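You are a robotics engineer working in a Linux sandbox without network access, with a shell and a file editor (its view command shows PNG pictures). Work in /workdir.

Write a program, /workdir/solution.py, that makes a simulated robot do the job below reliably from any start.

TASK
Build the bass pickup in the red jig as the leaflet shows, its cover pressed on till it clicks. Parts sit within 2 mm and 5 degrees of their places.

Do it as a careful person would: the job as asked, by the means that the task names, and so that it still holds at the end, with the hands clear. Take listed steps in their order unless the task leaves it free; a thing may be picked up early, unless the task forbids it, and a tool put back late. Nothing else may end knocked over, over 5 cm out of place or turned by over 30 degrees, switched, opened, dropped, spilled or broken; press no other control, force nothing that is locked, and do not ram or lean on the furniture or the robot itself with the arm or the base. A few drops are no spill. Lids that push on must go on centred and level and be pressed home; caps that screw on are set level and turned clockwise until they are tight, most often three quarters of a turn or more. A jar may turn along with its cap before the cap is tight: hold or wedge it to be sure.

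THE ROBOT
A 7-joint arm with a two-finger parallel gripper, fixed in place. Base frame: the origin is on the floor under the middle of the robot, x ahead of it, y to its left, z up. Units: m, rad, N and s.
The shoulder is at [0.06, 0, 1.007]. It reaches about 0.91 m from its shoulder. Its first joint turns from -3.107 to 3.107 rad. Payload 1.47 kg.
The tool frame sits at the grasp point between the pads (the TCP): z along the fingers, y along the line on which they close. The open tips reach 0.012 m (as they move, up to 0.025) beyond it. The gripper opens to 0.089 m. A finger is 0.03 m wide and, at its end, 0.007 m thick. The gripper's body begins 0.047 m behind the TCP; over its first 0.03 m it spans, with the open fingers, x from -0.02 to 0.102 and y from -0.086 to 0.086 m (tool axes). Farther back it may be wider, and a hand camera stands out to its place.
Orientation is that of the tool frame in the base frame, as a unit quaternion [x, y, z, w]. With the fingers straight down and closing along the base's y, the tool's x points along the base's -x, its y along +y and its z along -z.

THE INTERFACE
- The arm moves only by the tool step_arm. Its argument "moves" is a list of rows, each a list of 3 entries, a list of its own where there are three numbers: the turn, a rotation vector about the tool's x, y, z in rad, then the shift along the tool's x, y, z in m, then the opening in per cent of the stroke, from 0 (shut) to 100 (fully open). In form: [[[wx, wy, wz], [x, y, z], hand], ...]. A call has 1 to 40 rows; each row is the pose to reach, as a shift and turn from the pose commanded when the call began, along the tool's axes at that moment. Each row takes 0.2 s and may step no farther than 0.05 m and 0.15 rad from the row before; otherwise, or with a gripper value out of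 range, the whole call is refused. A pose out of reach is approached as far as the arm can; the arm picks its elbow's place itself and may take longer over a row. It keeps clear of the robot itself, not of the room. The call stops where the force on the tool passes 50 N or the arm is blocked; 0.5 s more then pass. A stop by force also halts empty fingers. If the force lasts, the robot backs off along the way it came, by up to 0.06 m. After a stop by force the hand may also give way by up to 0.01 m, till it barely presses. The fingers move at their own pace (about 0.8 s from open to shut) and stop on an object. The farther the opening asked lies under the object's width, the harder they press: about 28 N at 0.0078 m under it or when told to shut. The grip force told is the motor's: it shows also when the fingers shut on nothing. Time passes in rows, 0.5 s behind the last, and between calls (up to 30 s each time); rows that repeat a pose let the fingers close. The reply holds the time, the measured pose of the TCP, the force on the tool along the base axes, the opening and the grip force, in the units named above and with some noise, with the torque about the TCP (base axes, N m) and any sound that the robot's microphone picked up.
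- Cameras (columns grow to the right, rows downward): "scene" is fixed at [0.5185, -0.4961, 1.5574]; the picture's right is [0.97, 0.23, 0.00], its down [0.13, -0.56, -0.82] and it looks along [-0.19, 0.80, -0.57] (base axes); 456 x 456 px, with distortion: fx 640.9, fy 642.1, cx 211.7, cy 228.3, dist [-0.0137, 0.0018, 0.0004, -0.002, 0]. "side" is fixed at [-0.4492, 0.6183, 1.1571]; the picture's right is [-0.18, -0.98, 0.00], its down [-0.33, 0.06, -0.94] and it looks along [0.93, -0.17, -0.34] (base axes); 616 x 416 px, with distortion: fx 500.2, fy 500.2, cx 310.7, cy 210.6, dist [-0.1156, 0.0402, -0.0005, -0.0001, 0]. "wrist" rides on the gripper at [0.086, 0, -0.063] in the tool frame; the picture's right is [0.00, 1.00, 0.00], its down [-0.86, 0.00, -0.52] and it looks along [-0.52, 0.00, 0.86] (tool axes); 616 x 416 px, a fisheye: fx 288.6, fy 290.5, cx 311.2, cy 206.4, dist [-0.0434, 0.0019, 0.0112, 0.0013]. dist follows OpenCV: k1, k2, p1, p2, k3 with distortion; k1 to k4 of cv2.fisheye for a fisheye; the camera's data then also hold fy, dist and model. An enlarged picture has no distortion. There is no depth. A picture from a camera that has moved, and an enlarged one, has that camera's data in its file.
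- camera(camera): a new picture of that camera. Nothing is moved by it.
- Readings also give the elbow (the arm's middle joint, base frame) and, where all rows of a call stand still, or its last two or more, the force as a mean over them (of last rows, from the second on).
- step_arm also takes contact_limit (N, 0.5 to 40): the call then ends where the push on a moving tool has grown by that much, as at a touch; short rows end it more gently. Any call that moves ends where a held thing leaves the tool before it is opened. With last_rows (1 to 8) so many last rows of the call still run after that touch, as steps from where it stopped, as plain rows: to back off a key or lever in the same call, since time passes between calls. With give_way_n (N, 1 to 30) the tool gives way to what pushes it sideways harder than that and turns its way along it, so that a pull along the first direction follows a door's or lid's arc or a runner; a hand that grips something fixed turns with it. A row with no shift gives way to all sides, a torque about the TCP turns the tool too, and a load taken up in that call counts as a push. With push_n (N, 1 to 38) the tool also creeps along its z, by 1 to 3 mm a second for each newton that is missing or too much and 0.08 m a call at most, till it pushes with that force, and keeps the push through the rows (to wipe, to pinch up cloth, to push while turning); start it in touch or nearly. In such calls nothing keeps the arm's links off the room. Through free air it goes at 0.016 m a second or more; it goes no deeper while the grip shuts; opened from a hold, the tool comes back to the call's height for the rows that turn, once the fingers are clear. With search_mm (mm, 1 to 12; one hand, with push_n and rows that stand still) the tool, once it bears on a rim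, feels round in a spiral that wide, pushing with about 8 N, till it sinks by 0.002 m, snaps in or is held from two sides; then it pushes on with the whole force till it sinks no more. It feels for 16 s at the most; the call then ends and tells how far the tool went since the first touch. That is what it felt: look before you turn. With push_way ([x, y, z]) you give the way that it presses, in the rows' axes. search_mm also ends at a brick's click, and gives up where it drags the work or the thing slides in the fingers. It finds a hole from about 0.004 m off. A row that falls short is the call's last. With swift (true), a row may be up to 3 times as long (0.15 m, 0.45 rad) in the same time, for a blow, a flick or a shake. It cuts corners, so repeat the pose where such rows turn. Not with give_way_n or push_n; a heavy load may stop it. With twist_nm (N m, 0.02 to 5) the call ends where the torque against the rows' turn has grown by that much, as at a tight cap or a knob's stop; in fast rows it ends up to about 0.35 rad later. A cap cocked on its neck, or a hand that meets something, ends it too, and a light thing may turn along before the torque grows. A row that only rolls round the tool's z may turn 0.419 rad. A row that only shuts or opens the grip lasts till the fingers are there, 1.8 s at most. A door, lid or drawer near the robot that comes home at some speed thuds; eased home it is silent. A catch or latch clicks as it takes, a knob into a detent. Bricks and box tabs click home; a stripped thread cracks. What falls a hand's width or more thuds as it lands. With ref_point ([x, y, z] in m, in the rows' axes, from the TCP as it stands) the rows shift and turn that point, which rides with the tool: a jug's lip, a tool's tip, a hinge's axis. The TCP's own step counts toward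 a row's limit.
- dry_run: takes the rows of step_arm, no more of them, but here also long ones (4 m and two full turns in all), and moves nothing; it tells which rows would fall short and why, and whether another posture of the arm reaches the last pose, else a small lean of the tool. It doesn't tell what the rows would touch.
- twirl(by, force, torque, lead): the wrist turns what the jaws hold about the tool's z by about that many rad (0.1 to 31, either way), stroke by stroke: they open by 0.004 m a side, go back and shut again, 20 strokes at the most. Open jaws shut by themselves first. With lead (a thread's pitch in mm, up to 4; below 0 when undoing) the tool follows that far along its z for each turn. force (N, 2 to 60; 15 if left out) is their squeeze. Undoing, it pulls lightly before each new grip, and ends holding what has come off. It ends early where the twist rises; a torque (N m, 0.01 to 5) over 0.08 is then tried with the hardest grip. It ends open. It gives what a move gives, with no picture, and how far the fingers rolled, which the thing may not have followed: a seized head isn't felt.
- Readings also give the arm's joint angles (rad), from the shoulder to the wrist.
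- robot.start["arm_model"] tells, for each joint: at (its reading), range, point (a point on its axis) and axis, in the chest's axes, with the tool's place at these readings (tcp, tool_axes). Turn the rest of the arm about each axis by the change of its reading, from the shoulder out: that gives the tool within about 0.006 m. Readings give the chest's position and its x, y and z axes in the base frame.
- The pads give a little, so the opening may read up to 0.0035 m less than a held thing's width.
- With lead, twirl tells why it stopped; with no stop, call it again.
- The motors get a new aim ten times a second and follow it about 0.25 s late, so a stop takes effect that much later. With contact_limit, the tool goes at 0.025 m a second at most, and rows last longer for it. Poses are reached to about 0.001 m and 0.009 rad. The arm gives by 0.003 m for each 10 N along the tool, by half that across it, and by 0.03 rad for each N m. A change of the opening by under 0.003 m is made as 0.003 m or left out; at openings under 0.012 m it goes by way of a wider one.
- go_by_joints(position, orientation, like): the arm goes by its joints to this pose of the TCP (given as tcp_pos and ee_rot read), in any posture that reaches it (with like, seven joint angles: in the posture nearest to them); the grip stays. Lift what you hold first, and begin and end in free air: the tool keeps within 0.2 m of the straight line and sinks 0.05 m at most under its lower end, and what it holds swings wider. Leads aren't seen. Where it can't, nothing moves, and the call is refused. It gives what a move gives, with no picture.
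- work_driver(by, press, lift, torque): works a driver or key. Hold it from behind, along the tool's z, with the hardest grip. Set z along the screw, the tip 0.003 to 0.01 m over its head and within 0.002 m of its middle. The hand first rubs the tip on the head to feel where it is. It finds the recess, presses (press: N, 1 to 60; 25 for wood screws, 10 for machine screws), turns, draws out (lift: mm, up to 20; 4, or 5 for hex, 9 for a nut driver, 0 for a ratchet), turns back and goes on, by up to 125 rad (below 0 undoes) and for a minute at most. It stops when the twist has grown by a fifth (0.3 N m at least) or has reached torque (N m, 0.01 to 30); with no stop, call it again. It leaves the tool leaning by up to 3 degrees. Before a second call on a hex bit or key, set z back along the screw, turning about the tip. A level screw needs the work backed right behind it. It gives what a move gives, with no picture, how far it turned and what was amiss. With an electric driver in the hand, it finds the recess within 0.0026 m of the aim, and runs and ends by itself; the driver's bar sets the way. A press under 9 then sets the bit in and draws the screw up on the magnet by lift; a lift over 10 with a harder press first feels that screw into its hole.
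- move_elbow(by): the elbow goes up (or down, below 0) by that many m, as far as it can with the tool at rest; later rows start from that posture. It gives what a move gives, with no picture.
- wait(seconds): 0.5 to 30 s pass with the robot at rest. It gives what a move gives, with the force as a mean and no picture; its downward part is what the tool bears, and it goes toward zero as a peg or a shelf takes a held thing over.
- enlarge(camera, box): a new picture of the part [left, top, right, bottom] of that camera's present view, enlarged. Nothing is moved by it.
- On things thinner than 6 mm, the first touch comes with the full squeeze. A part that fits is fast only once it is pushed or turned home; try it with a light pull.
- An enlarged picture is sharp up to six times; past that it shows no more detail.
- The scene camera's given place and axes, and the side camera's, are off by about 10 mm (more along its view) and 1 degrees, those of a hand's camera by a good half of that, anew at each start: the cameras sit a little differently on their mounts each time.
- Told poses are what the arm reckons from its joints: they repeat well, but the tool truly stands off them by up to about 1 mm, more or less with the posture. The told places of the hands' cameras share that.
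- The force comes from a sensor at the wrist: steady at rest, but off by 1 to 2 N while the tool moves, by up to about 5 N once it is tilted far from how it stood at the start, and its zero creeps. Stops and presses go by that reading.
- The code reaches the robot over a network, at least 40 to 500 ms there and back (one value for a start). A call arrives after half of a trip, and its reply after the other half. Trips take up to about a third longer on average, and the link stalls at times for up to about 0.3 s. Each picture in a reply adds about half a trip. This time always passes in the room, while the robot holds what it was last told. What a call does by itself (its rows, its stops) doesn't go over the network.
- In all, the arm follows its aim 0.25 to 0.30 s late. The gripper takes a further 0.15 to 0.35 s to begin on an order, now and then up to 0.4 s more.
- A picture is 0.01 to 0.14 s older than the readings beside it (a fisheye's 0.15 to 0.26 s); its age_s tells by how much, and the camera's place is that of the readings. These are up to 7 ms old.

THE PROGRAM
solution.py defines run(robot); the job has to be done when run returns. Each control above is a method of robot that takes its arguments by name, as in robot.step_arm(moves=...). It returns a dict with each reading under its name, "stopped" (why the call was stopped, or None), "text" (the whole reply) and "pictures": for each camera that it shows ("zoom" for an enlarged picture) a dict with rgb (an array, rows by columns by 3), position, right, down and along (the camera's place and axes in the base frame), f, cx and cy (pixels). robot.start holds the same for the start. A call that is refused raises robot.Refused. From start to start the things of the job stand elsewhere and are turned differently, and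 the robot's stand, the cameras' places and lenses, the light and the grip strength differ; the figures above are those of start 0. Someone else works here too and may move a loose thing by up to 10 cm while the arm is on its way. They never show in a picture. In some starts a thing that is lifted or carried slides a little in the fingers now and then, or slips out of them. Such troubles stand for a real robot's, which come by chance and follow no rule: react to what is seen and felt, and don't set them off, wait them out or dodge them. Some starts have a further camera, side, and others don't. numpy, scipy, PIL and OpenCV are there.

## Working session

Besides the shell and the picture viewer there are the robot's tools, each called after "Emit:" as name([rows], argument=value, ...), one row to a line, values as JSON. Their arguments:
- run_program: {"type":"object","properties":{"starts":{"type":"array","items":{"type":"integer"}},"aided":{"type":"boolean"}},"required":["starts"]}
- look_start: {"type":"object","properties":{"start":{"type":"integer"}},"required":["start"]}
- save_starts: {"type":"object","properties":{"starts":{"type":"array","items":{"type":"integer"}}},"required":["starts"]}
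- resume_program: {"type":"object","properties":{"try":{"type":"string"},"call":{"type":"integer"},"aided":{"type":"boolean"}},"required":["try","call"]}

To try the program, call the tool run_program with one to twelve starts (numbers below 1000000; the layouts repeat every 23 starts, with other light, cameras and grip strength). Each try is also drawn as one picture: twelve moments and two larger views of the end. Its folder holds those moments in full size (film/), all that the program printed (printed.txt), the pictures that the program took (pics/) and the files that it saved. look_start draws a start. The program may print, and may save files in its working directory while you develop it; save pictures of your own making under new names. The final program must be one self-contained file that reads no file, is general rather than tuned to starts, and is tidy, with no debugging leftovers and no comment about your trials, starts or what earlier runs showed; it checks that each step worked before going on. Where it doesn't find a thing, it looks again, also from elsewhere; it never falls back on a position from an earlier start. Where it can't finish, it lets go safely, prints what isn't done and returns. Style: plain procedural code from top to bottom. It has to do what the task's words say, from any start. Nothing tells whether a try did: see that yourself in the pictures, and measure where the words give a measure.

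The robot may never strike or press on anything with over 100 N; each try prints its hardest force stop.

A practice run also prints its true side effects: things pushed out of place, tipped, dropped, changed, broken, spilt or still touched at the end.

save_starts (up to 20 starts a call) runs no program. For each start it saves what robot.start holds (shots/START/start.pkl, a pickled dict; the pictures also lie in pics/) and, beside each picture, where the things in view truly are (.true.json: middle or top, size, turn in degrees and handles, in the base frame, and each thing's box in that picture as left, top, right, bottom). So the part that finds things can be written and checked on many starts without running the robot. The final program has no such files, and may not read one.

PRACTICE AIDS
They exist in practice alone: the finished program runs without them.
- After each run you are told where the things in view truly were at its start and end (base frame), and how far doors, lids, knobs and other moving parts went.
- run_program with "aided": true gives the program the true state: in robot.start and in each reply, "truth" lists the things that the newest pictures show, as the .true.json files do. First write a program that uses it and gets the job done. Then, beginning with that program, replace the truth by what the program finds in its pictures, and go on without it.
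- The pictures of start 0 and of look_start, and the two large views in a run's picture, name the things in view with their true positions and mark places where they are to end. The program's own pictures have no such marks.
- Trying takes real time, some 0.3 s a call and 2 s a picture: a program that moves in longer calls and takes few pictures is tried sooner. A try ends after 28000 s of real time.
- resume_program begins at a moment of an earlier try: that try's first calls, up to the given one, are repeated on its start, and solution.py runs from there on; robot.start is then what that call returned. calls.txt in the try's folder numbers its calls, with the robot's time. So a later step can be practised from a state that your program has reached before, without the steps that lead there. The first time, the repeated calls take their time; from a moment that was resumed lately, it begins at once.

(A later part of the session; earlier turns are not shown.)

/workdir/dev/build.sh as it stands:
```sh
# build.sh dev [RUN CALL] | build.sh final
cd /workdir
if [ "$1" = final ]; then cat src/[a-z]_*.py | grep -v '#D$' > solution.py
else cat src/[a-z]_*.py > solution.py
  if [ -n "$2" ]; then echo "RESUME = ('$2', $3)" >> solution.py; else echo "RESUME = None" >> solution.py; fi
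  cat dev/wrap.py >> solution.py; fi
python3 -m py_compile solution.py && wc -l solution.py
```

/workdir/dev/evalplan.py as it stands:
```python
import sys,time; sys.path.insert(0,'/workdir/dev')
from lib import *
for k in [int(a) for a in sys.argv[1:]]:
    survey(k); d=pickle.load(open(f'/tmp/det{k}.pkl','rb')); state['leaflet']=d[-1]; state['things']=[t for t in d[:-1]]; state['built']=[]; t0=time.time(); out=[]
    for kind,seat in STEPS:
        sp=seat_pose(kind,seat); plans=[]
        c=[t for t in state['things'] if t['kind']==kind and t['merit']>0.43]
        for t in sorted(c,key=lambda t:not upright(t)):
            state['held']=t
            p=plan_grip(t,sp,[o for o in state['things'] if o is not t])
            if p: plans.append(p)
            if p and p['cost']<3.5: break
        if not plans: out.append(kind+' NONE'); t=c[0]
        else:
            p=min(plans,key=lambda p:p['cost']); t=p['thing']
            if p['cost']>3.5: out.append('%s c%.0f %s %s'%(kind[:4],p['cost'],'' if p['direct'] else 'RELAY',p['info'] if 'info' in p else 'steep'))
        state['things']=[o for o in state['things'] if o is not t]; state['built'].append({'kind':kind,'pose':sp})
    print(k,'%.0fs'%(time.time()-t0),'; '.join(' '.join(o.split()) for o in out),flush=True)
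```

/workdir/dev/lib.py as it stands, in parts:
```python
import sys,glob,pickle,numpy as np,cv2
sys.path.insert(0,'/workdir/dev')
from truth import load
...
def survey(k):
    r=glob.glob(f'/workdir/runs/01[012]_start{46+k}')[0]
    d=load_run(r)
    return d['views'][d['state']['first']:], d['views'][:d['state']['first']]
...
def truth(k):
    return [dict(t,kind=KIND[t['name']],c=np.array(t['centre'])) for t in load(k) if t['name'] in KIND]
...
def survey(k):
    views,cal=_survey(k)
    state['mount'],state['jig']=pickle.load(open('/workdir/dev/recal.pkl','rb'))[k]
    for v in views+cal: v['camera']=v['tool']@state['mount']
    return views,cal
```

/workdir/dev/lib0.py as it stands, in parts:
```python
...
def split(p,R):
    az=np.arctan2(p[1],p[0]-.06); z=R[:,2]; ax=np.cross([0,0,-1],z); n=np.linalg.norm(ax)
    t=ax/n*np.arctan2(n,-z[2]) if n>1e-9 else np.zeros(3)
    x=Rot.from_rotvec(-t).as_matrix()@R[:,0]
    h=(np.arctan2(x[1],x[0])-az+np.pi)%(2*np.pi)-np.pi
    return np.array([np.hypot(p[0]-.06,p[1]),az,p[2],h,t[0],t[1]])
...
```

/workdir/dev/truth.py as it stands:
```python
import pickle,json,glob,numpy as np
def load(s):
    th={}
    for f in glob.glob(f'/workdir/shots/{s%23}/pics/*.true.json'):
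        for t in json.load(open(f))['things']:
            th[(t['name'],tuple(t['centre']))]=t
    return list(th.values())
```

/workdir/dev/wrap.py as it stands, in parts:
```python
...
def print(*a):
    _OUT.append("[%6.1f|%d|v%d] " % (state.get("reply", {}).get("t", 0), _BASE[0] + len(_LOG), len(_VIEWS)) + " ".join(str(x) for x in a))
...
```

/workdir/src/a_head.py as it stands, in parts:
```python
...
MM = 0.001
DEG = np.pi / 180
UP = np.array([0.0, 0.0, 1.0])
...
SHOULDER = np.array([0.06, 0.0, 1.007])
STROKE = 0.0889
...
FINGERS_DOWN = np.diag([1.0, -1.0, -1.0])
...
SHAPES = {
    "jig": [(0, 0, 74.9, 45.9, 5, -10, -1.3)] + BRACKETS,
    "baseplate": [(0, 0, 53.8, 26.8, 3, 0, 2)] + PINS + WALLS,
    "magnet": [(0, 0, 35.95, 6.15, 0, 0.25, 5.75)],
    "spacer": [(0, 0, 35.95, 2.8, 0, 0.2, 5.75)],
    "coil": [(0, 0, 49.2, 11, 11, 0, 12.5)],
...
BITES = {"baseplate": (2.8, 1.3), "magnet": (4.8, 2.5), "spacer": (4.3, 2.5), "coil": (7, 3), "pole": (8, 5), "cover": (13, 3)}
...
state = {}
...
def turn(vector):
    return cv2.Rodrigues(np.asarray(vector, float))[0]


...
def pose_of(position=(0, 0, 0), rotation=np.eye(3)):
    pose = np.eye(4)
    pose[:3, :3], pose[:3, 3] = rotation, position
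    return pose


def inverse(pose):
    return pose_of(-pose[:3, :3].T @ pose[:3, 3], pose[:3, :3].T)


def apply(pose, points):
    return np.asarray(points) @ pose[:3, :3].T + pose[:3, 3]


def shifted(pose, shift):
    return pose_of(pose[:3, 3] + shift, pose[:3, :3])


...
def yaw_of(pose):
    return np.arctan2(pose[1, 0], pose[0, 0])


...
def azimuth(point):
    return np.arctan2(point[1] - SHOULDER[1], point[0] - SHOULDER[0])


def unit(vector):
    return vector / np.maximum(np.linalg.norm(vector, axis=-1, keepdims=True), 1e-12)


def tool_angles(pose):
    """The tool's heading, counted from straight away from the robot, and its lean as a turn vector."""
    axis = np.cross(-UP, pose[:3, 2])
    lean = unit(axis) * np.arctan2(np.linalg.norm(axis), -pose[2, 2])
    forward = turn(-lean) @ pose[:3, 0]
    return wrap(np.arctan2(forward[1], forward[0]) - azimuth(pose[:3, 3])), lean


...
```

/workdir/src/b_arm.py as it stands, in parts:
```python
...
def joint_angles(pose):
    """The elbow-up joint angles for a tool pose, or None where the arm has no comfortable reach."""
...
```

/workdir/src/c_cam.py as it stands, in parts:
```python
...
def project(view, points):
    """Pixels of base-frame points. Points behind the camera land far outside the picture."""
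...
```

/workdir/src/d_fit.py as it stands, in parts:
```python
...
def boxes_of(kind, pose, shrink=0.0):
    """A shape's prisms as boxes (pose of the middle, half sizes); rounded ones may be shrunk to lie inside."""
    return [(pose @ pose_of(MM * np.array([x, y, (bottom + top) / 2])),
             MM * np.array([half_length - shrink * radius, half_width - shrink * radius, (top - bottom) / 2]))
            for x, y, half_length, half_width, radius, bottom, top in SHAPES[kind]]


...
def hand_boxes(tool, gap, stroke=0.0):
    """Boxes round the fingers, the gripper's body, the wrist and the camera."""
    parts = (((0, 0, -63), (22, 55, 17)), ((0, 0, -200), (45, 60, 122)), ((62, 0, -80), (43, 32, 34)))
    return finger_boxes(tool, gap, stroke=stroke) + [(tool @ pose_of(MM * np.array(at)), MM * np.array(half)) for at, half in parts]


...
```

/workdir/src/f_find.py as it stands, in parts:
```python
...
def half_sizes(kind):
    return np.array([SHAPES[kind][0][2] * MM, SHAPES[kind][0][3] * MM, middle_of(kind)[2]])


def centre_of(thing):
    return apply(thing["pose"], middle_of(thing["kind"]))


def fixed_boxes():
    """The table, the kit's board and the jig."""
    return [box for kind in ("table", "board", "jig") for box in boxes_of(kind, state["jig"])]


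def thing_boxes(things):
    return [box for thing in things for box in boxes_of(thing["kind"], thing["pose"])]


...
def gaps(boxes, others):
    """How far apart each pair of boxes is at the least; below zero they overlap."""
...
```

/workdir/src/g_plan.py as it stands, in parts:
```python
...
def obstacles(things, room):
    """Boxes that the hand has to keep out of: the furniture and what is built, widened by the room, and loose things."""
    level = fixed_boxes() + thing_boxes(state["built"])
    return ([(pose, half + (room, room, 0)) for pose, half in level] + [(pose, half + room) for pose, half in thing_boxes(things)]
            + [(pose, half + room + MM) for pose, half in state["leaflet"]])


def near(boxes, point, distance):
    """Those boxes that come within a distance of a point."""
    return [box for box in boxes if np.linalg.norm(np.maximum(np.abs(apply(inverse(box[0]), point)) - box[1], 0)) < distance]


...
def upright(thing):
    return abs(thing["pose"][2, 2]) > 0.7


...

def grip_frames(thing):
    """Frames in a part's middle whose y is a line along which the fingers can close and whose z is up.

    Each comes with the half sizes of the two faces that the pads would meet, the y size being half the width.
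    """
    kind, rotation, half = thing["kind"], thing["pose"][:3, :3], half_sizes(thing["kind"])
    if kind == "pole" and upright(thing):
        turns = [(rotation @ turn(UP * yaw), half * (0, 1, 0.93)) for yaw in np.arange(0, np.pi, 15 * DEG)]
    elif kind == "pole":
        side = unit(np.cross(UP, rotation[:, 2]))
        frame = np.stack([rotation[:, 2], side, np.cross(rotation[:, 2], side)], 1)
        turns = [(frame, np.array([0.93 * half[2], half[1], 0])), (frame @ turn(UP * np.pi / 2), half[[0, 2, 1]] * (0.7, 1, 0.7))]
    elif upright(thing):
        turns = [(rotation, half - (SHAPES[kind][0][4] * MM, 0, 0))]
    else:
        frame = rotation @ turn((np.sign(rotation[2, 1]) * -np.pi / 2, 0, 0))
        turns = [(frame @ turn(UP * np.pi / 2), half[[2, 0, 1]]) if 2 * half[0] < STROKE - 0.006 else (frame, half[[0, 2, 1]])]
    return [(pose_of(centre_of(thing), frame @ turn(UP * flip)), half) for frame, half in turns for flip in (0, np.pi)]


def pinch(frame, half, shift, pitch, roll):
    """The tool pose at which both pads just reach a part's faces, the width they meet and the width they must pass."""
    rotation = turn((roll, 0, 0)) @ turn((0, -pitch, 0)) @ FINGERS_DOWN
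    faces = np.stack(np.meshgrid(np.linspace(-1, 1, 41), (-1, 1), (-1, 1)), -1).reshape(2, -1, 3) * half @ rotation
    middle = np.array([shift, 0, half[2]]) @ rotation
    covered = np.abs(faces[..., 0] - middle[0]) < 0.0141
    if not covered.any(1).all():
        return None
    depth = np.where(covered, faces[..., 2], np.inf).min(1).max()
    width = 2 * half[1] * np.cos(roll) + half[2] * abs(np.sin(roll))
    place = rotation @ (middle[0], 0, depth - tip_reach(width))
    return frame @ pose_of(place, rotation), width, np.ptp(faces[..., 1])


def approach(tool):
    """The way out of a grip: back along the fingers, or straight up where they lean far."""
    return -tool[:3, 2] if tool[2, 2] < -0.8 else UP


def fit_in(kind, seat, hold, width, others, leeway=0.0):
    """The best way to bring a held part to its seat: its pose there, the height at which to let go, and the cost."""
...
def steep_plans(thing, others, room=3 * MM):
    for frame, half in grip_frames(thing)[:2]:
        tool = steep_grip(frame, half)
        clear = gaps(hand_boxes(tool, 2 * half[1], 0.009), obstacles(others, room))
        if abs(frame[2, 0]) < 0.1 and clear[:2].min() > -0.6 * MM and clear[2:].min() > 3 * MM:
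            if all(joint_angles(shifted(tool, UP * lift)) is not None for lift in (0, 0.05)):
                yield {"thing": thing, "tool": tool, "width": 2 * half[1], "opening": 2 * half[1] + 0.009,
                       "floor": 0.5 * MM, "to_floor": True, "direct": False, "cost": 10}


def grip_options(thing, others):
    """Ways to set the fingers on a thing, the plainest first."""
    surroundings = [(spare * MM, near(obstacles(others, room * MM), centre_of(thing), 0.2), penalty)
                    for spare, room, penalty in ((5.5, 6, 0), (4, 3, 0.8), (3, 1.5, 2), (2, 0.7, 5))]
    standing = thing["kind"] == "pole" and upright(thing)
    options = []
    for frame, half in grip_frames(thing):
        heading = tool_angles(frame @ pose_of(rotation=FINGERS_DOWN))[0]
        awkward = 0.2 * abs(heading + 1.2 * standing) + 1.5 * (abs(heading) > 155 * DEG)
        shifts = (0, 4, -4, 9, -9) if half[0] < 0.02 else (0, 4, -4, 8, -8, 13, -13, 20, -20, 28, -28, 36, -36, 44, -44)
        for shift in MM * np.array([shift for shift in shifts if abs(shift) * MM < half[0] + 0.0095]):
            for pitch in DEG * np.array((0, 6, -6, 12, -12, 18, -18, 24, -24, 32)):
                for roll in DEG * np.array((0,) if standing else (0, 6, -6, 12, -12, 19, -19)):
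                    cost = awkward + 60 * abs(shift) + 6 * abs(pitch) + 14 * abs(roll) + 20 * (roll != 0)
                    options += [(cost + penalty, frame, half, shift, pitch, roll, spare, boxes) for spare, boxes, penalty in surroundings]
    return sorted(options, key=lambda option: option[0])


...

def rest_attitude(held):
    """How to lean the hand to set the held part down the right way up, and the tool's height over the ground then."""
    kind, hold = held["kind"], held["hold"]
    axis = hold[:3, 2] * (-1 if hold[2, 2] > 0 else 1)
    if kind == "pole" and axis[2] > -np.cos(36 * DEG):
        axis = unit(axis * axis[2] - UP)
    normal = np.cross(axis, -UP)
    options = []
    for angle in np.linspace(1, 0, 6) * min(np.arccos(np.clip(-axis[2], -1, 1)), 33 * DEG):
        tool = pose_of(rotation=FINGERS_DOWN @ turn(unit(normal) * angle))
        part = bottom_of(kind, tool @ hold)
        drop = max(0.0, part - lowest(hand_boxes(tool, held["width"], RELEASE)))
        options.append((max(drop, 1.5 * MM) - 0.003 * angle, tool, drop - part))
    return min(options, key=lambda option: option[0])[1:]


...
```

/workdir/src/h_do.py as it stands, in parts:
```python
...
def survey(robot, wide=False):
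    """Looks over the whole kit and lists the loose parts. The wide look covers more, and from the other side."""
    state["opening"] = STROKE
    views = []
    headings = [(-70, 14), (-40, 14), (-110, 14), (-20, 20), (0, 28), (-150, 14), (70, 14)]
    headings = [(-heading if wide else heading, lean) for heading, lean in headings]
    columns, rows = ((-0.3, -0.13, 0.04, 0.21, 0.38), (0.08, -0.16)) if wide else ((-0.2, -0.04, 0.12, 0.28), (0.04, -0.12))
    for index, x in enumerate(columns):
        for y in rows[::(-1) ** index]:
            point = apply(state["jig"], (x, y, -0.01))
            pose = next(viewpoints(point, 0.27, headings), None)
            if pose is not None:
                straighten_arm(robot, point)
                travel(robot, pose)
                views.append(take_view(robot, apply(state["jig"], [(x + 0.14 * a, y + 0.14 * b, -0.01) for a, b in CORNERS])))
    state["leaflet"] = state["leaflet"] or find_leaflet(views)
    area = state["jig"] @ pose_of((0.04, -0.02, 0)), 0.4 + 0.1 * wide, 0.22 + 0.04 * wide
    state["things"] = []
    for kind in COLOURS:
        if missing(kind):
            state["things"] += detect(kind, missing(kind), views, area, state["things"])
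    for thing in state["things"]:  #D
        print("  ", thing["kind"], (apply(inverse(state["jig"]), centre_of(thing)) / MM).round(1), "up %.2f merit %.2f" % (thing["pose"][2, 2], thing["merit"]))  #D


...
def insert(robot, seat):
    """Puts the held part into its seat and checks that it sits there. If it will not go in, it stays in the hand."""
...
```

```bash
cd /workdir; cat > dev/crop.py <<'E'
import sys; sys.path.insert(0,'/workdir/dev')
from lib import *
# crop.py k:kind[:lying] ... -> /tmp/c.png : best two survey views of the thing
rows=[]
for a in sys.argv[1:]:
    k,kind=a.split(':')[:2]; k=int(k); views,_=survey(k); d=pickle.load(open(f'/tmp/det{k}.pkl','rb'))
    for t in d[:-1]:
        if t['kind']!=kind or (kind=='pole' and upright(t)): continue
        c=centre_of(t); r=max(half_sizes(kind).max()+0.02,0.04)
        vs=sorted(views,key=lambda v:np.linalg.norm(project(v,c)-308))[:1]
        for v in vs:
            p=project(v,c); s=r*v['focal'][0]/np.linalg.norm(c-v['camera'][:3,3])
            M=np.array([[200/s,0,200-200/s*p[0]],[0,200/s,200-200/s*p[1]]])
            im=cv2.warpAffine(v['image'],M,(400,400),flags=cv2.INTER_CUBIC).clip(0,255).astype(np.uint8)
            cv2.putText(im,f'{k} {kind}',(5,20),0,0.6,(255,255,0),2); rows.append(im)
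        print(k,kind,(apply(inverse(state['jig']),c)/MM).round(1),'axes',(state['jig'][:3,:3].T@t['pose'][:3,:3]).T.round(2).tolist(),'r %.2f'%np.linalg.norm((c-SHOULDER)[:2]),'merit %.2f'%t['merit'])
while len(rows)%4: rows.append(0*rows[0])
cv2.imwrite('/tmp/c.png',np.vstack([np.hstack(rows[i:i+4]) for i in range(0,len(rows),4)])[...,::-1])
E
python3 dev/crop.py 0:spacer 1:spacer 4:pole 6:pole 6:baseplate 19:baseplate 7:magnet 0:magnet; cat /tmp/e1.txt | tail -1
```

```text
0 spacer [-73.   95.9  -9.3] axes [[-0.63, 0.78, 0.0], [-0.78, -0.63, -0.0], [-0.0, -0.0, 1.0]] r 0.78 merit 0.90
0 spacer [  96.  -123.1  -17.2] axes [[-0.99, 0.13, 0.0], [-0.13, -0.99, 0.0], [0.0, 0.0, 1.0]] r 0.51 merit 0.85
1 spacer [-267.9  -38.7  -16.9] axes [[0.02, 1.0, -0.01], [-1.0, 0.02, 0.0], [0.0, 0.01, 1.0]] r 0.73 merit 0.82
1 spacer [-180.2   37.7   -2.4] axes [[-1.0, 0.0, -0.0], [-0.0, -1.0, 0.0], [-0.0, 0.0, 1.0]] r 0.73 merit 0.79
4 pole [  84.1 -131.5  -18.1] axes [[0.0, -0.02, -1.0], [-1.0, -0.03, -0.0], [-0.03, 1.0, -0.02]] r 0.46 merit 0.50
6 pole [ 46.4 126.9 -15.2] axes [[0.0, 0.0, -1.0], [-1.0, 0.09, 0.0], [0.09, 1.0, 0.0]] r 0.60 merit 0.80
6 pole [147.5 130.2 -15.4] axes [[-0.0, 0.0, -1.0], [-1.0, -0.04, 0.0], [-0.04, 1.0, 0.0]] r 0.59 merit 0.75
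6 pole [266.2  24.1 -15.6] axes [[-0.0, -0.0, -1.0], [-0.09, 1.0, -0.0], [1.0, 0.09, -0.0]] r 0.49 merit 0.73
6 baseplate [-198.4 -128.   -10.6] axes [[1.0, 0.0, -0.0], [-0.0, 0.95, 0.31], [0.0, -0.31, 0.95]] r 0.50 merit 0.85
19 baseplate [-221.  -116.2   -8.1] axes [[-0.99, 0.12, -0.0], [-0.11, -0.91, -0.4], [-0.05, -0.4, 0.91]] r 0.53 merit 0.83
7 magnet [-92.1 124.5 -16.9] axes [[1.0, -0.01, 0.0], [0.01, 0.95, 0.31], [-0.0, -0.31, 0.95]] r 0.62 merit 0.79
0 magnet [-217.9    2.2   -6.3] axes [[0.02, 1.0, -0.0], [-0.01, 0.0, 1.0], [1.0, -0.02, 0.01]] r 0.76 merit 0.86
11 12s spac c46 RELAY [ 0. 18. 6. 3.2 4. ]; pole c26 RELAY [ 9. 32. 0. 4.2 3. ]; pole NONE; cove c4 [ 0. 32. 0. 13. 5.5]
```

View /tmp/c.png

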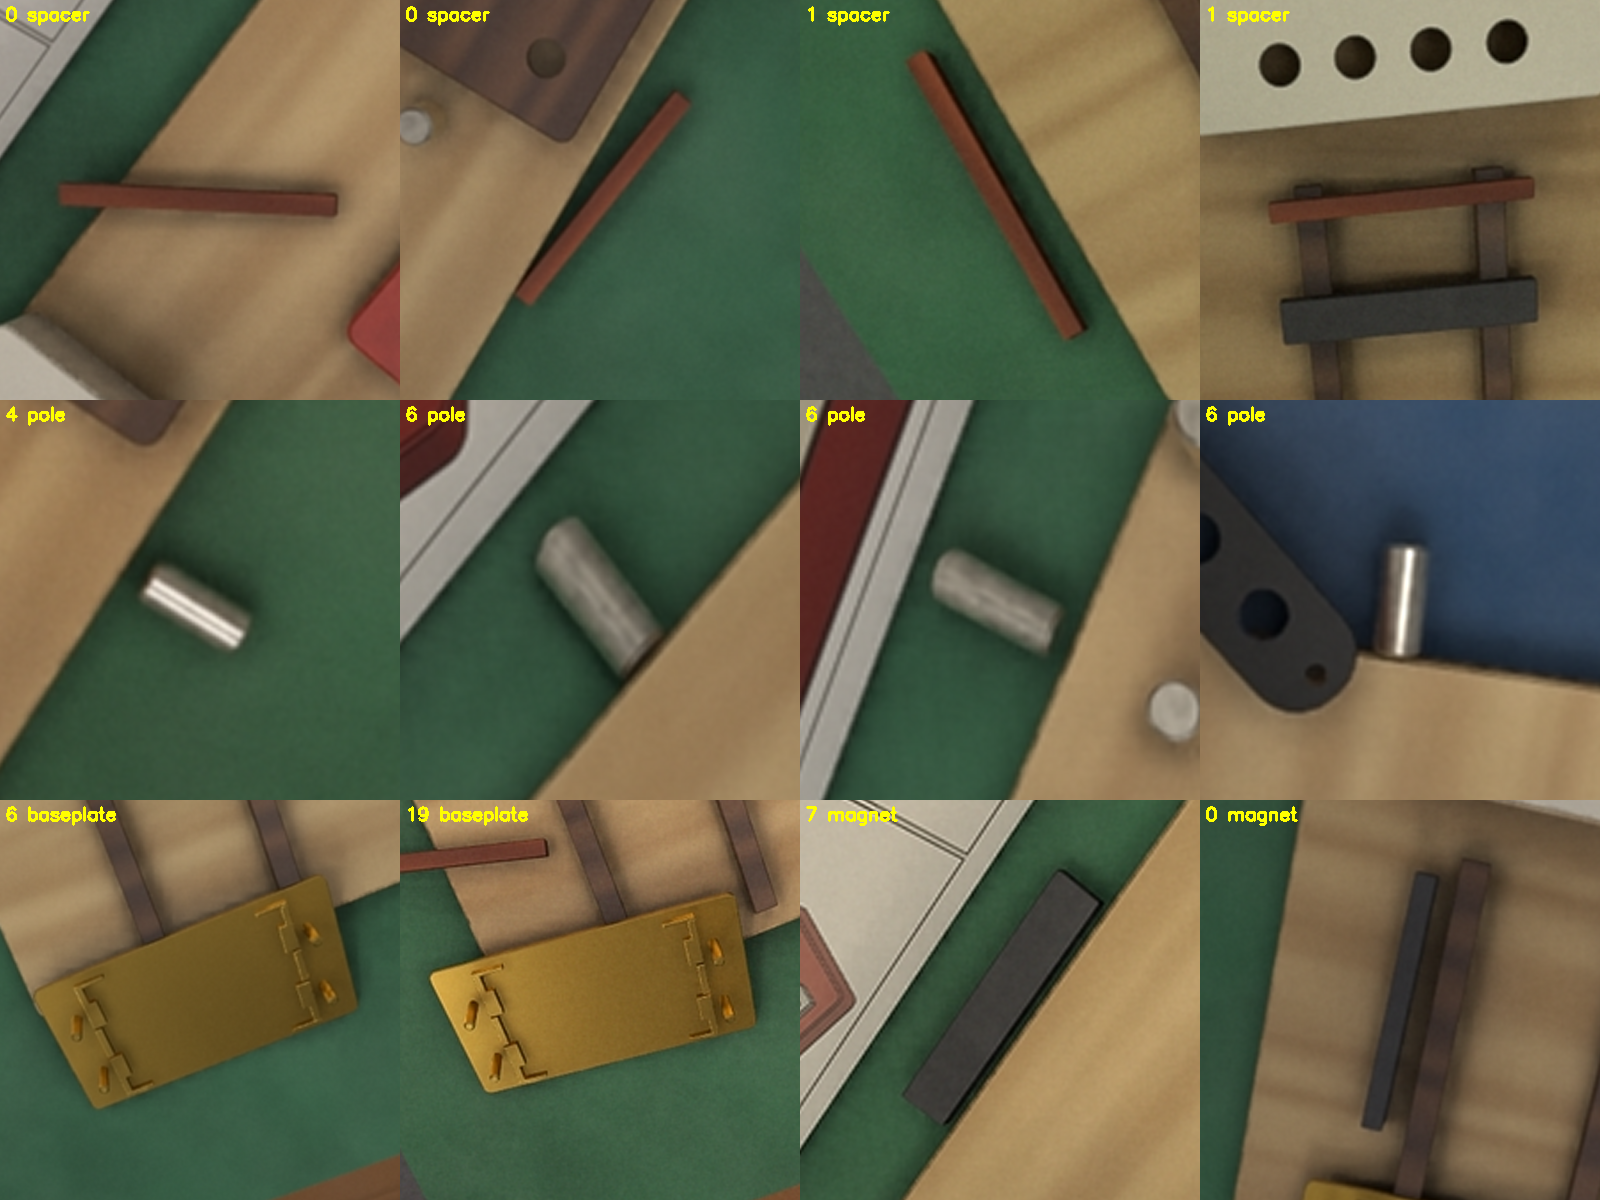

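```bash
cd /workdir; python3 - <<'E'
p='src/g_plan.py'
s=open(p).read()
i=s.index('def grip_frames('); j=s.index('def pinch(')
s=s[:i]+'''def grip_frames(thing):
    """The places at which a part can be pinched.

    Each has a frame whose y is the line along which the fingers close and whose z is up, the half sizes of the faces
    that the pads meet (y being half the width), the wanted and least bite, a cost, and whether it suits the seat.
    """
    kind, pose, half = thing["kind"], thing["pose"], half_sizes(thing["kind"])
    rotation, centre, bites = pose[:3, :3], centre_of(thing), BITES[kind]
    quarter = turn(UP * np.pi / 2)
    if kind == "pole" and upright(thing):
        grips = [(centre, rotation @ turn(UP * yaw), half * (0, 1, 0.93), bites, 0, True) for yaw in np.arange(0, np.pi, 15 * DEG)]
    elif kind == "pole":
        side = unit(np.cross(UP, rotation[:, 2]))
        rotation = np.stack([rotation[:, 2], side, np.cross(rotation[:, 2], side)], 1)
        grips = [(centre, rotation, np.array([0.93 * half[2], half[1], 0]), (4.2, 2.2), 0, False),
                 (centre, rotation @ quarter, half[[0, 2, 1]] * (0.7, 1, 0.7), (6.5, 3.5), 0, False)]
    else:
        if not upright(thing):
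            rotation, half = rotation @ turn((np.sign(rotation[2, 1]) * -np.pi / 2, 0, 0)), half[[0, 2, 1]]
        grips = [(centre, rotation, half - (SHAPES[kind][0][4] * MM, 0, 0), bites, 5 * (not upright(thing)), upright(thing))]
        if 2 * half[0] < STROKE - 0.006:
            grips.append((centre, rotation @ quarter, half[[1, 0, 2]], bites, 0, False))
        if kind == "baseplate":
            grips += [(apply(pose, MM * np.array([x, 0, 11])), rotation, MM * np.array([0, 13.2, 5]), (8.5, 5), 1.5, True) for x in (-43.5, 43.5)]
    return [(pose_of(place, frame @ turn(UP * flip)), *rest) for place, frame, *rest in grips for flip in (0, np.pi)]


'''+s[j:]
s=s.replace("for frame, half in grip_frames(thing)[:2]:","for frame, half, *_ in grip_frames(thing)[:2]:")
i=s.index('def grip_options('); j=s.index('def rest_attitude(')
s=s[:i]+'''def grip_options(thing, others, seat):
    """Ways to set the fingers on a thing, the plainest first; those that cannot serve for its seat come last."""
    surroundings = [(spare * MM, near(obstacles(others, room * MM), centre_of(thing), 0.2), penalty)
                    for spare, room, penalty in ((5.5, 6, 0), (4, 3, 0.8), (3, 1.5, 2), (2, 0.7, 5))]
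    standing = thing["kind"] == "pole" and upright(thing)
    options = []
    for frame, half, bites, extra, suits in grip_frames(thing):
        heading = tool_angles(frame @ pose_of(rotation=FINGERS_DOWN))[0]
        extra += 0.2 * abs(heading + 1.2 * standing) + 1.5 * (abs(heading) > 155 * DEG)
        own = boxes_of("baseplate", thing["pose"])[:1] + boxes_of("baseplate", thing["pose"])[5:] if half[0] == 0 and not standing else []
        shifts = (0, 4, -4, 7, -7, 10, -10, 13, -13) if half[0] < 0.02 else (0, 4, -4, 8, -8, 13, -13, 20, -20, 28, -28, 36, -36, 44, -44)
        for shift in MM * np.array([shift for shift in shifts if abs(shift) * MM < half[0] + 0.0105]):
            for pitch in DEG * np.array((0, 6, -6, 12, -12, 18, -18, 24, -24, 32, 40, 48)):
                for roll in DEG * np.array((0,) if standing else (0, 7, -7, 14, -14)):
                    hopeful = suits and roll == 0 and seat is not None
                    cost = extra + 60 * abs(shift) + 6 * abs(pitch) + 30 * abs(roll)
                    options += [(cost + penalty + 20 * (not hopeful), hopeful, frame, half, bites, shift, pitch, roll, spare, boxes + own)
                                for spare, boxes, penalty in surroundings]
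    return sorted(options, key=lambda option: option[0])


def plan_grip(thing, seat, others):
    """The best grip on a thing, or None. It is direct if the part can go from it straight into the seat."""
    kind = thing["kind"]
    best = next(steep_plans(thing, others), None) if kind == "pole" and not upright(thing) and seat is not None else None
    out_of_reach = set()
    for cost, hopeful, frame, half, (wanted, least), shift, pitch, roll, spare, boxes in grip_options(thing, others, seat):
        if best and cost >= best["cost"] - 0.3:
            break
        attitude = (id(frame), pitch, roll, round(shift / 0.02))
        pinched = attitude not in out_of_reach and pinch(frame, half, shift, pitch, roll)
        if not pinched:
            continue
        touching, width, passage = pinched
        opening = min(STROKE, max(passage + 2 * spare, 0.0122))
        if gaps(hand_boxes(touching @ pose_of(UP * least * MM), width, opening - width), boxes).min() < 0.4 * MM:
            continue
        if any(joint_angles(shifted(touching, approach(touching) * lift)) is None for lift in (0.025, -least * MM)):
            out_of_reach.add(attitude)
            continue
        for bite in np.linspace(wanted, least, 6):
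            tool = touching @ pose_of(UP * bite * MM)
            hand = hand_boxes(tool, width, opening - width)
            if gaps(hand, boxes).min() < 0.4 * MM:
                continue
            direct = hopeful and fit_in(kind, seat, inverse(tool) @ thing["pose"], width, others) is not None
            total = cost + 2.5 * (wanted - bite) / (wanted - least) + 20 * (hopeful and not direct)
            if best is None or total < best["cost"]:
                floor = gaps(hand, fixed_boxes() + thing_boxes(state["built"])).min()
                best = {"thing": thing, "tool": tool, "width": width, "opening": opening, "direct": direct, "cost": total,
                        "to_floor": floor < MM and bite < 2.6}
                best.update(floor=floor, info=np.round((width / MM, shift / MM, pitch / DEG, roll / DEG, bite, spare / MM), 1))  #D
            if direct or not hopeful:
                break
    return best


'''+s[j:]
s=s.replace("min(np.arccos(np.clip(-axis[2], -1, 1)), 33 * DEG)","min(np.arccos(np.clip(-axis[2], -1, 1)), 50 * DEG)").replace("np.linspace(1, 0, 6) * min","np.linspace(1, 0, 11) * min")
open(p,'w').write(s)
E
sed -i "s/t\['merit'\]>0.43/(t['merit']>0.55 or k not in (14,15) and t['merit']>0.43)/" dev/evalplan.py
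(timeout 500 python3 dev/evalplan.py 0 1 2 4 6 7 8 10  > /tmp/e1.txt 2>&1 &) ; timeout 500 python3 dev/evalplan.py 11 12 13 14 15 16 18 19 20 > /tmp/e2.txt 2>&1; sleep 10; cat /tmp/e1.txt /tmp/e2.txt
```

```text
0 16s magn c24 RELAY [71.9 10. 24. 0. 4.8 4. ]; spacer NONE; cove c30 RELAY [ 53.9 -36. 40. -7. 13. 5.5]
1 6s spac c21 RELAY [71.9 10. 6. 0. 4.3 5.5]; cove c4 [53. 0. 32. 0. 13. 5.5]
2 3s pole c25 RELAY [ 9.4 10. 32. 0. 4.2 4. ]
4 12s spac c4 [ 5.6 -13. 18. 0. 3.9 4. ]; pole NONE; cove c4 [53. 0. 32. 0. 13. 5.5]
6 21s pole c10 RELAY steep; pole c25 RELAY [ 9.4 13. 32. 0. 4.2 4. ]; pole NONE
7 5s magn c24 RELAY [71.9 13. 12. 0. 3.4 4. ]; pole c21 RELAY [ 9.4 -10. 0. 0. 3.8 5.5]
8 7s spac c6 [ 5.6 0. 32. 0. 4.3 3. ]; cove c30 RELAY [ 53.9 -36. 40. -7. 13. 5.5]
10 5s pole c25 RELAY [ 9.4 13. 24. 0. 3.4 4. ]
11 9s spac c4 [ 5.6 0. 40. 0. 4.3 5.5]; pole c26 RELAY [ 9.4 13. 40. 0. 4.2 4. ]; pole c27 RELAY [ 9.4 13. 40. 0. 4.2 3. ]; cove c4 [53. 0. 32. 0. 13. 5.5]
12 4s pole c26 RELAY [ 9.4 13. 32. 0. 3.4 4. ]
13 7s pole c25 RELAY [ 9.4 13. 32. 0. 4.2 4. ]
14 31s pole NONE
15 23s pole NONE
16 4s cove c4 [53. 0. 32. 0. 13. 5.5]
18 3s pole c21 RELAY [ 9.4 -10. 0. 0. 3.8 5.5]; pole c25 RELAY [ 9.4 7. 32. 0. 4.2 4. ]
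19 3s 
20 4s spac c8 [ 5.6 36. 32. 0. 4.3 3. ]; pole c21 RELAY [ 9.4 -10. 0. 0. 4.2 5.5]
```

```bash
cd /workdir; cat > dev/k.py <<'E'
import sys,time; sys.path.insert(0,'/workdir/dev')
from lib import *
for k in (14,15,6,0):
    survey(k); d=pickle.load(open(f'/tmp/det{k}.pkl','rb')); state['leaflet']=d[-1]; state['things']=d[:-1]; state['built']=[]
    L=inverse(state['jig'])@state['leaflet'][0][0]@pose_of((0,-0.02,-0.17)); print(k,'leaflet foot',(L[:3,3]/MM).round(1),yaw_of(L)/DEG)
    for t in d[:-1]:
        c=apply(inverse(state['jig']),centre_of(t))/MM
        if c[1]>90 and t['kind'] in('pole','spacer'):
            p=plan_grip(t,None,[o for o in d[:-1] if o is not t and o['merit']>0.55 and o['kind']!='pole'])
            print('  ',t['kind'],c.round(1),'%.2f'%t['merit'],upright(t),'r %.2f'%np.linalg.norm((centre_of(t)-SHOULDER)[:2]),p and p['info'], 'az-yaw %.0f'%((azimuth(centre_of(t))-yaw_of(t['pose']))/DEG), 'az-jig %.0f'%((azimuth(centre_of(t))-yaw_of(state['jig']))/DEG))
    for t in truth(k):
        c=apply(inverse(state['jig']),t['c'])/MM
        if c[1]>90 and t['kind'] in('pole','spacer'): print('   true',t['kind'],c.round(0),t['tilt'])
E
python3 dev/k.py
```

```text
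14 leaflet foot [ -1.  143.7 -20. ] 0.2217393434710785
   pole [262.  103.7  -8.9] 0.78 True r 0.61 [9.4 0.  0.  0.  8.  5.5] az-yaw 92 az-jig 92
   pole [35.8 97.  -1.4] 0.72 True r 0.65 [9.4 0.  0.  0.  8.  5.5] az-yaw 112 az-jig 112
   pole [255.3 102.6  -0.7] 0.53 True r 0.61 [9.4 0.  0.  0.  8.  5.5] az-yaw 92 az-jig 92
   true pole [36. 97. -1.] 0
   true pole [262. 104.  -9.] 0
15 leaflet foot [ -1.  143.7 -20. ] 0.1435607943087642
   spacer [-58.9 103.8  -8.9] 0.90 True r 0.69 [5.6 0.  0.  0.  4.3 5.5] az-yaw -56 az-jig 114
   pole [209.4 120.1  -8.8] 0.82 True r 0.64 [9.4 0.  0.  0.  8.  5.5] az-yaw 91 az-jig 91
   pole [262.5 120.1  -8.8] 0.80 True r 0.64 [9.4 0.  0.  0.  8.  5.5] az-yaw 86 az-jig 86
   pole [ 78.9 112.9  -1. ] 0.78 True r 0.65 [9.4 0.  0.  0.  8.  5.5] az-yaw 103 az-jig 103
   pole [256.  115.4  -0.1] 0.46 True r 0.64 [ 9.4  0.  18.   0.   8.   5.5] az-yaw 87 az-jig 87
   true spacer [-58. 105.  -9.] 0
   true pole [ 80. 114.  -1.] 0
   true pole [211. 120.  -9.] 0
   true pole [264. 121.  -9.] 0
6 leaflet foot [  8.  147.3 -20. ] -0.11004297952392311
   pole [186.2 105.2  -1.4] 0.83 True r 0.56 [9.4 0.  0.  0.  8.  5.5] az-yaw 89 az-jig 89
   pole [ 46.4 126.9 -15.2] 0.80 False r 0.60 [ 9.4 13.  32.   0.   4.2  4. ] az-yaw 18 az-jig 103
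   pole [96.1 93.  -1.4] 0.80 True r 0.56 [9.4 0.  0.  0.  8.  5.5] az-yaw 99 az-jig 99
   pole [145.2  91.1  -1.4] 0.77 True r 0.55 [9.4 0.  0.  0.  8.  5.5] az-yaw 94 az-jig 94
   pole [147.5 130.2 -15.4] 0.75 False r 0.59 [ 9.4 10.  32.   0.   4.2  4. ] az-yaw 1 az-jig 93
   pole [146.8 126.4   8.5] 0.35 True r 0.58 [9.4 0.  0.  0.  8.  5.5] az-yaw 93 az-jig 93
   true pole [147. 129. -17.] 90
   true pole [145.  90.  -3.] 0
   true pole [ 46. 126. -17.] 90
   true pole [96. 92. -3.] 0
   true pole [186. 104.  -3.] 0
0 leaflet foot [ -1.  144.3 -20. ] 0.09927735327747554
   spacer [-73.   95.9  -9.3] 0.90 True r 0.78 [ 5.6  0.  18.   0.   4.3  5.5] az-yaw -16 az-jig 112
   pole [169.  124.   -9.3] 0.86 True r 0.75 [  9.4   4.  -12.    0.    8.    5.5] az-yaw 94 az-jig 94
   true spacer [-73.  96. -10.] 0
   true pole [169. 124. -10.] 0
```

```bash
cd /workdir; python3 - <<'E'
p='src/g_plan.py'
s=open(p).read()
s=s.replace("(0, 4, -4, 7, -7, 10, -10, 13, -13) if","(0, 4, -4, 7, -7, 10, -10, 13, -13, 14.7, -14.7) if").replace("half[0] + 0.0105]","half[0] + (0.012 if half[0] else 0.0105)]")
open(p,'w').write(s)
E
python3 dev/evalplan.py 0; bash dev/build.sh dev
```

```text
0 8s magn c24 RELAY [71.9 10. 24. 0. 4.8 4. ]; spac c23 RELAY [ 71.9 -14.7 0. 0. 4.3 3. ]; cove c30 RELAY [ 53.9 -36. 40. -7. 13. 5.5]
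1469 solution.py
```

Emit:
run_program(starts=[3,6,17,19])

```text
start 3: the program ran to its end; ended at 632 s after 300 calls; force stops 0; side effects: none; picture: runs/014_start3/film.png
truly, at the start (base frame, m): brass baseplate middle [0.435, 0.41, 0.763], turned -90.0 degrees; bar magnet middle [0.513, 0.483, 0.751], turned 16.0 degrees; wooden spacer middle [0.491, 0.41, 0.758], turned -90.0 degrees; wound coil middle [0.535, 0.03, 0.754], turned -115.0 degrees; wooden spacer middle [0.612, 0.282, 0.751], turned 114.0 degrees; wound coil middle [0.356, -0.063, 0.746], turned -10.0 degrees; steel pole piece middle [0.622, 0.169, 0.759], turned -153.0 degrees; steel pole piece middle [0.463, 0.108, 0.759], turned 75.0 degrees; steel pole piece middle [0.549, -0.089, 0.751], turned 177.0 degrees; steel pole piece middle [0.618, -0.005, 0.759], turned 42.0 degrees; steel pole piece middle [0.42, 0.152, 0.759], turned -159.0 degrees; steel pole piece middle [0.557, 0.118, 0.759], turned -70.0 degrees; steel pole piece middle [0.43, -0.065, 0.751], turned -155.0 degrees; steel pole piece middle [0.316, 0.028, 0.751], turned -176.0 degrees; white pickup cover middle [0.602, 0.41, 0.759], turned -90.0 degrees; red pickup jig middle [0.515, 0.23, 0.755], turned -90.0 degrees
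truly, at the end (base frame, m): brass baseplate middle [0.514, 0.229, 0.768], turned -90.0 degrees; bar magnet middle [0.514, 0.229, 0.765], turned -90.0 degrees; wooden spacer middle [0.534, 0.23, 0.765], turned -90.0 degrees; wound coil middle [0.502, 0.229, 0.775], turned -90.0 degrees; wooden spacer middle [0.494, 0.229, 0.765], turned 90.0 degrees; wound coil middle [0.525, 0.229, 0.775], turned 90.0 degrees; steel pole piece middle [0.622, 0.169, 0.759], turned -153.0 degrees; steel pole piece middle [0.463, 0.108, 0.759], turned 75.0 degrees; steel pole piece middle [0.549, -0.089, 0.751], turned 177.0 degrees; steel pole piece middle [0.618, -0.005, 0.759], turned 42.0 degrees; steel pole piece middle [0.42, 0.152, 0.759], turned -159.0 degrees; steel pole piece middle [0.557, 0.118, 0.759], turned -70.0 degrees; steel pole piece middle [0.43, -0.065, 0.751], turned -155.0 degrees; steel pole piece middle [0.316, 0.028, 0.751], turned -176.0 degrees; white pickup cover middle [0.602, 0.41, 0.759], turned -90.0 degrees; short valve middle [0.617, -0.309, 0.786], turned -90.0 degrees
[ 631.9|300|v126] Not done: the coil could not be put in

start 6: the program ran to its end; ended at 1080 s after 475 calls; force stops 0; side effects: none; picture: runs/014_start6/film.png
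truly, at the start (base frame, m): brass baseplate middle [0.385, 0.378, 0.757], turned 90.0 degrees; bar magnet middle [0.621, 0.246, 0.751], turned -57.0 degrees; wooden spacer middle [0.491, 0.36, 0.758], turned -90.0 degrees; wound coil middle [0.489, -0.182, 0.746], turned 117.0 degrees; wooden spacer middle [0.553, 0.384, 0.758], turned 97.0 degrees; wound coil middle [0.587, -0.098, 0.751], turned -39.0 degrees; steel pole piece middle [0.645, 0.033, 0.745], turned 90.0 degrees; steel pole piece middle [0.606, 0.035, 0.759], turned -165.0 degrees; steel pole piece middle [0.539, -0.086, 0.745], turned -176.0 degrees; steel pole piece middle [0.341, -0.022, 0.751], turned -41.0 degrees; steel pole piece middle [0.642, 0.134, 0.745], turned 86.0 degrees; steel pole piece middle [0.608, 0.084, 0.759], turned 164.0 degrees; steel pole piece middle [0.37, -0.057, 0.751], turned 21.0 degrees; steel pole piece middle [0.62, -0.006, 0.759], turned 27.0 degrees; white pickup cover middle [0.602, 0.36, 0.759], turned -90.0 degrees; short valve middle [0.617, -0.359, 0.786], turned -90.0 degrees
truly, at the end (base frame, m): brass baseplate middle [0.502, 0.317, 0.761], turned -174.0 degrees; bar magnet middle [0.503, 0.318, 0.758], turned 6.0 degrees; wooden spacer middle [0.5, 0.336, 0.761], turned 6.0 degrees; wound coil middle [0.489, -0.182, 0.746], turned 117.0 degrees; wooden spacer middle [0.505, 0.3, 0.756], turned -177.0 degrees; wound coil middle [0.588, -0.099, 0.751], turned -40.0 degrees; steel pole piece middle [0.645, 0.033, 0.745], turned 90.0 degrees; steel pole piece middle [0.607, 0.035, 0.759], turned -165.0 degrees; steel pole piece middle [0.539, -0.086, 0.745], turned -176.0 degrees; steel pole piece middle [0.341, -0.022, 0.751], turned -41.0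 degrees; steel pole piece middle [0.609, 0.084, 0.759], turned 164.0 degrees; steel pole piece middle [0.37, -0.057, 0.751], turned 21.0 degrees; steel pole piece middle [0.621, -0.006, 0.759], turned 27.0 degrees; white pickup cover middle [0.603, 0.36, 0.759], turned -90.0 degrees; red pickup jig middle [0.514, 0.177, 0.755], turned -88.0 degrees; pickup kit board middle [0.516, 0.18, 0.747], turned -90.0 degrees
[1080.3|475|v183] Not done: the spacer could not be put in

start 17: the program ran to its end; ended at 690 s after 316 calls; force stops 0; side effects: none; picture: runs/014_start17/film.png
truly, at the start (base frame, m): brass baseplate middle [0.469, 0.503, 0.761], turned -83.0 degrees; bar magnet middle [0.572, 0.46, 0.758], turned -90.0 degrees; wooden spacer middle [0.541, 0.46, 0.758], turned -90.0 degrees; wound coil middle [0.614, 0.028, 0.754], turned -153.0 degrees; wooden spacer middle [0.603, 0.46, 0.758], turned -90.0 degrees; wound coil middle [0.388, -0.053, 0.746], turned -27.0 degrees; steel pole piece middle [0.533, 0.176, 0.759], turned -172.0 degrees; steel pole piece middle [0.485, 0.187, 0.759], turned -19.0 degrees; steel pole piece middle [0.544, 0.063, 0.759], turned 65.0 degrees; steel pole piece middle [0.405, 0.054, 0.751], turned 17.0 degrees; steel pole piece middle [0.484, 0.215, 0.759], turned 55.0 degrees; steel pole piece middle [0.62, 0.139, 0.759], turned 61.0 degrees; steel pole piece middle [0.41, 0.014, 0.751], turned -128.0 degrees; steel pole piece middle [0.679, 0.082, 0.759], turned 172.0 degrees; white pickup cover middle [0.652, 0.46, 0.759], turned -90.0 degrees; red pickup jig middle [0.565, 0.28, 0.755], turned -90.0 degrees
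truly, at the end (base frame, m): brass baseplate middle [0.567, 0.283, 0.768], turned -90.0 degrees; bar magnet middle [0.567, 0.283, 0.765], turned -90.0 degrees; wooden spacer middle [0.587, 0.283, 0.765], turned -90.0 degrees; wound coil middle [0.578, 0.283, 0.775], turned -90.0 degrees; wooden spacer middle [0.548, 0.283, 0.765], turned -90.0 degrees; wound coil middle [0.556, 0.283, 0.775], turned 90.0 degrees; steel pole piece middle [0.579, 0.255, 0.773], turned 135.0 degrees; steel pole piece middle [0.556, 0.273, 0.773], turned -71.0 degrees; steel pole piece middle [0.579, 0.292, 0.773], turned 46.0 degrees; steel pole piece middle [0.579, 0.311, 0.773], turned -15.0 degrees; steel pole piece middle [0.555, 0.292, 0.773], turned 43.0 degrees; steel pole piece middle [0.556, 0.311, 0.773], turned 29.0 degrees; steel pole piece middle [0.579, 0.274, 0.773], turned -165.0 degrees; steel pole piece middle [0.556, 0.254, 0.773], turned 132.0 degrees; white pickup cover middle [0.567, 0.283, 0.773], turned -90.0 degrees; red pickup jig middle [0.567, 0.282, 0.755], turned -90.0 degrees
[ 688.3|314|v99] touch 0.2

start 19: the program ran to its end; ended at 660 s after 324 calls; force stops 0; side effects: none; picture: runs/014_start19/film.png
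truly, at the start (base frame, m): brass baseplate middle [0.396, 0.401, 0.759], turned 83.0 degrees; bar magnet middle [0.522, 0.36, 0.758], turned -90.0 degrees; wooden spacer middle [0.491, 0.36, 0.758], turned -90.0 degrees; wound coil middle [0.523, -0.011, 0.754], turned 66.0 degrees; wooden spacer middle [0.463, 0.433, 0.751], turned -105.0 degrees; wound coil middle [0.388, -0.104, 0.746], turned 179.0 degrees; steel pole piece middle [0.448, 0.095, 0.759], turned 110.0 degrees; steel pole piece middle [0.418, 0.093, 0.759], turned -43.0 degrees; steel pole piece middle [0.31, -0.078, 0.751], turned -31.0 degrees; steel pole piece middle [0.578, -0.025, 0.759], turned 52.0 degrees; steel pole piece middle [0.586, 0.113, 0.759], turned -90.0 degrees; steel pole piece middle [0.625, 0.109, 0.759], turned -115.0 degrees; steel pole piece middle [0.617, -0.046, 0.759], turned 117.0 degrees; steel pole piece middle [0.572, -0.062, 0.759], turned 161.0 degrees; white pickup cover middle [0.603, 0.438, 0.758], turned 99.0 degrees; red pickup jig middle [0.515, 0.18, 0.755], turned -90.0 degrees
truly, at the end (base frame, m): brass baseplate middle [0.518, 0.182, 0.768], turned 90.0 degrees; bar magnet middle [0.518, 0.182, 0.765], turned -90.0 degrees; wooden spacer middle [0.538, 0.181, 0.765], turned -90.0 degrees; wound coil middle [0.506, 0.182, 0.775], turned 90.0 degrees; wooden spacer middle [0.498, 0.182, 0.765], turned -90.0 degrees; wound coil middle [0.53, 0.182, 0.775], turned -90.0 degrees; steel pole piece middle [0.529, 0.153, 0.773], turned 98.0 degrees; steel pole piece middle [0.507, 0.173, 0.773], turned -77.0 degrees; steel pole piece middle [0.529, 0.172, 0.773], turned -46.0 degrees; steel pole piece middle [0.506, 0.154, 0.773], turned 54.0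 degrees; steel pole piece middle [0.506, 0.21, 0.773], turned -89.0 degrees; steel pole piece middle [0.529, 0.191, 0.773], turned -132.0 degrees; steel pole piece middle [0.529, 0.21, 0.773], turned 105.0 degrees; steel pole piece middle [0.506, 0.191, 0.773], turned 147.0 degrees; white pickup cover middle [0.518, 0.182, 0.773], turned 90.0 degrees; red pickup jig middle [0.517, 0.181, 0.755], turned -90.0 degrees
[ 659.0|322|v107] touch 0.5
```

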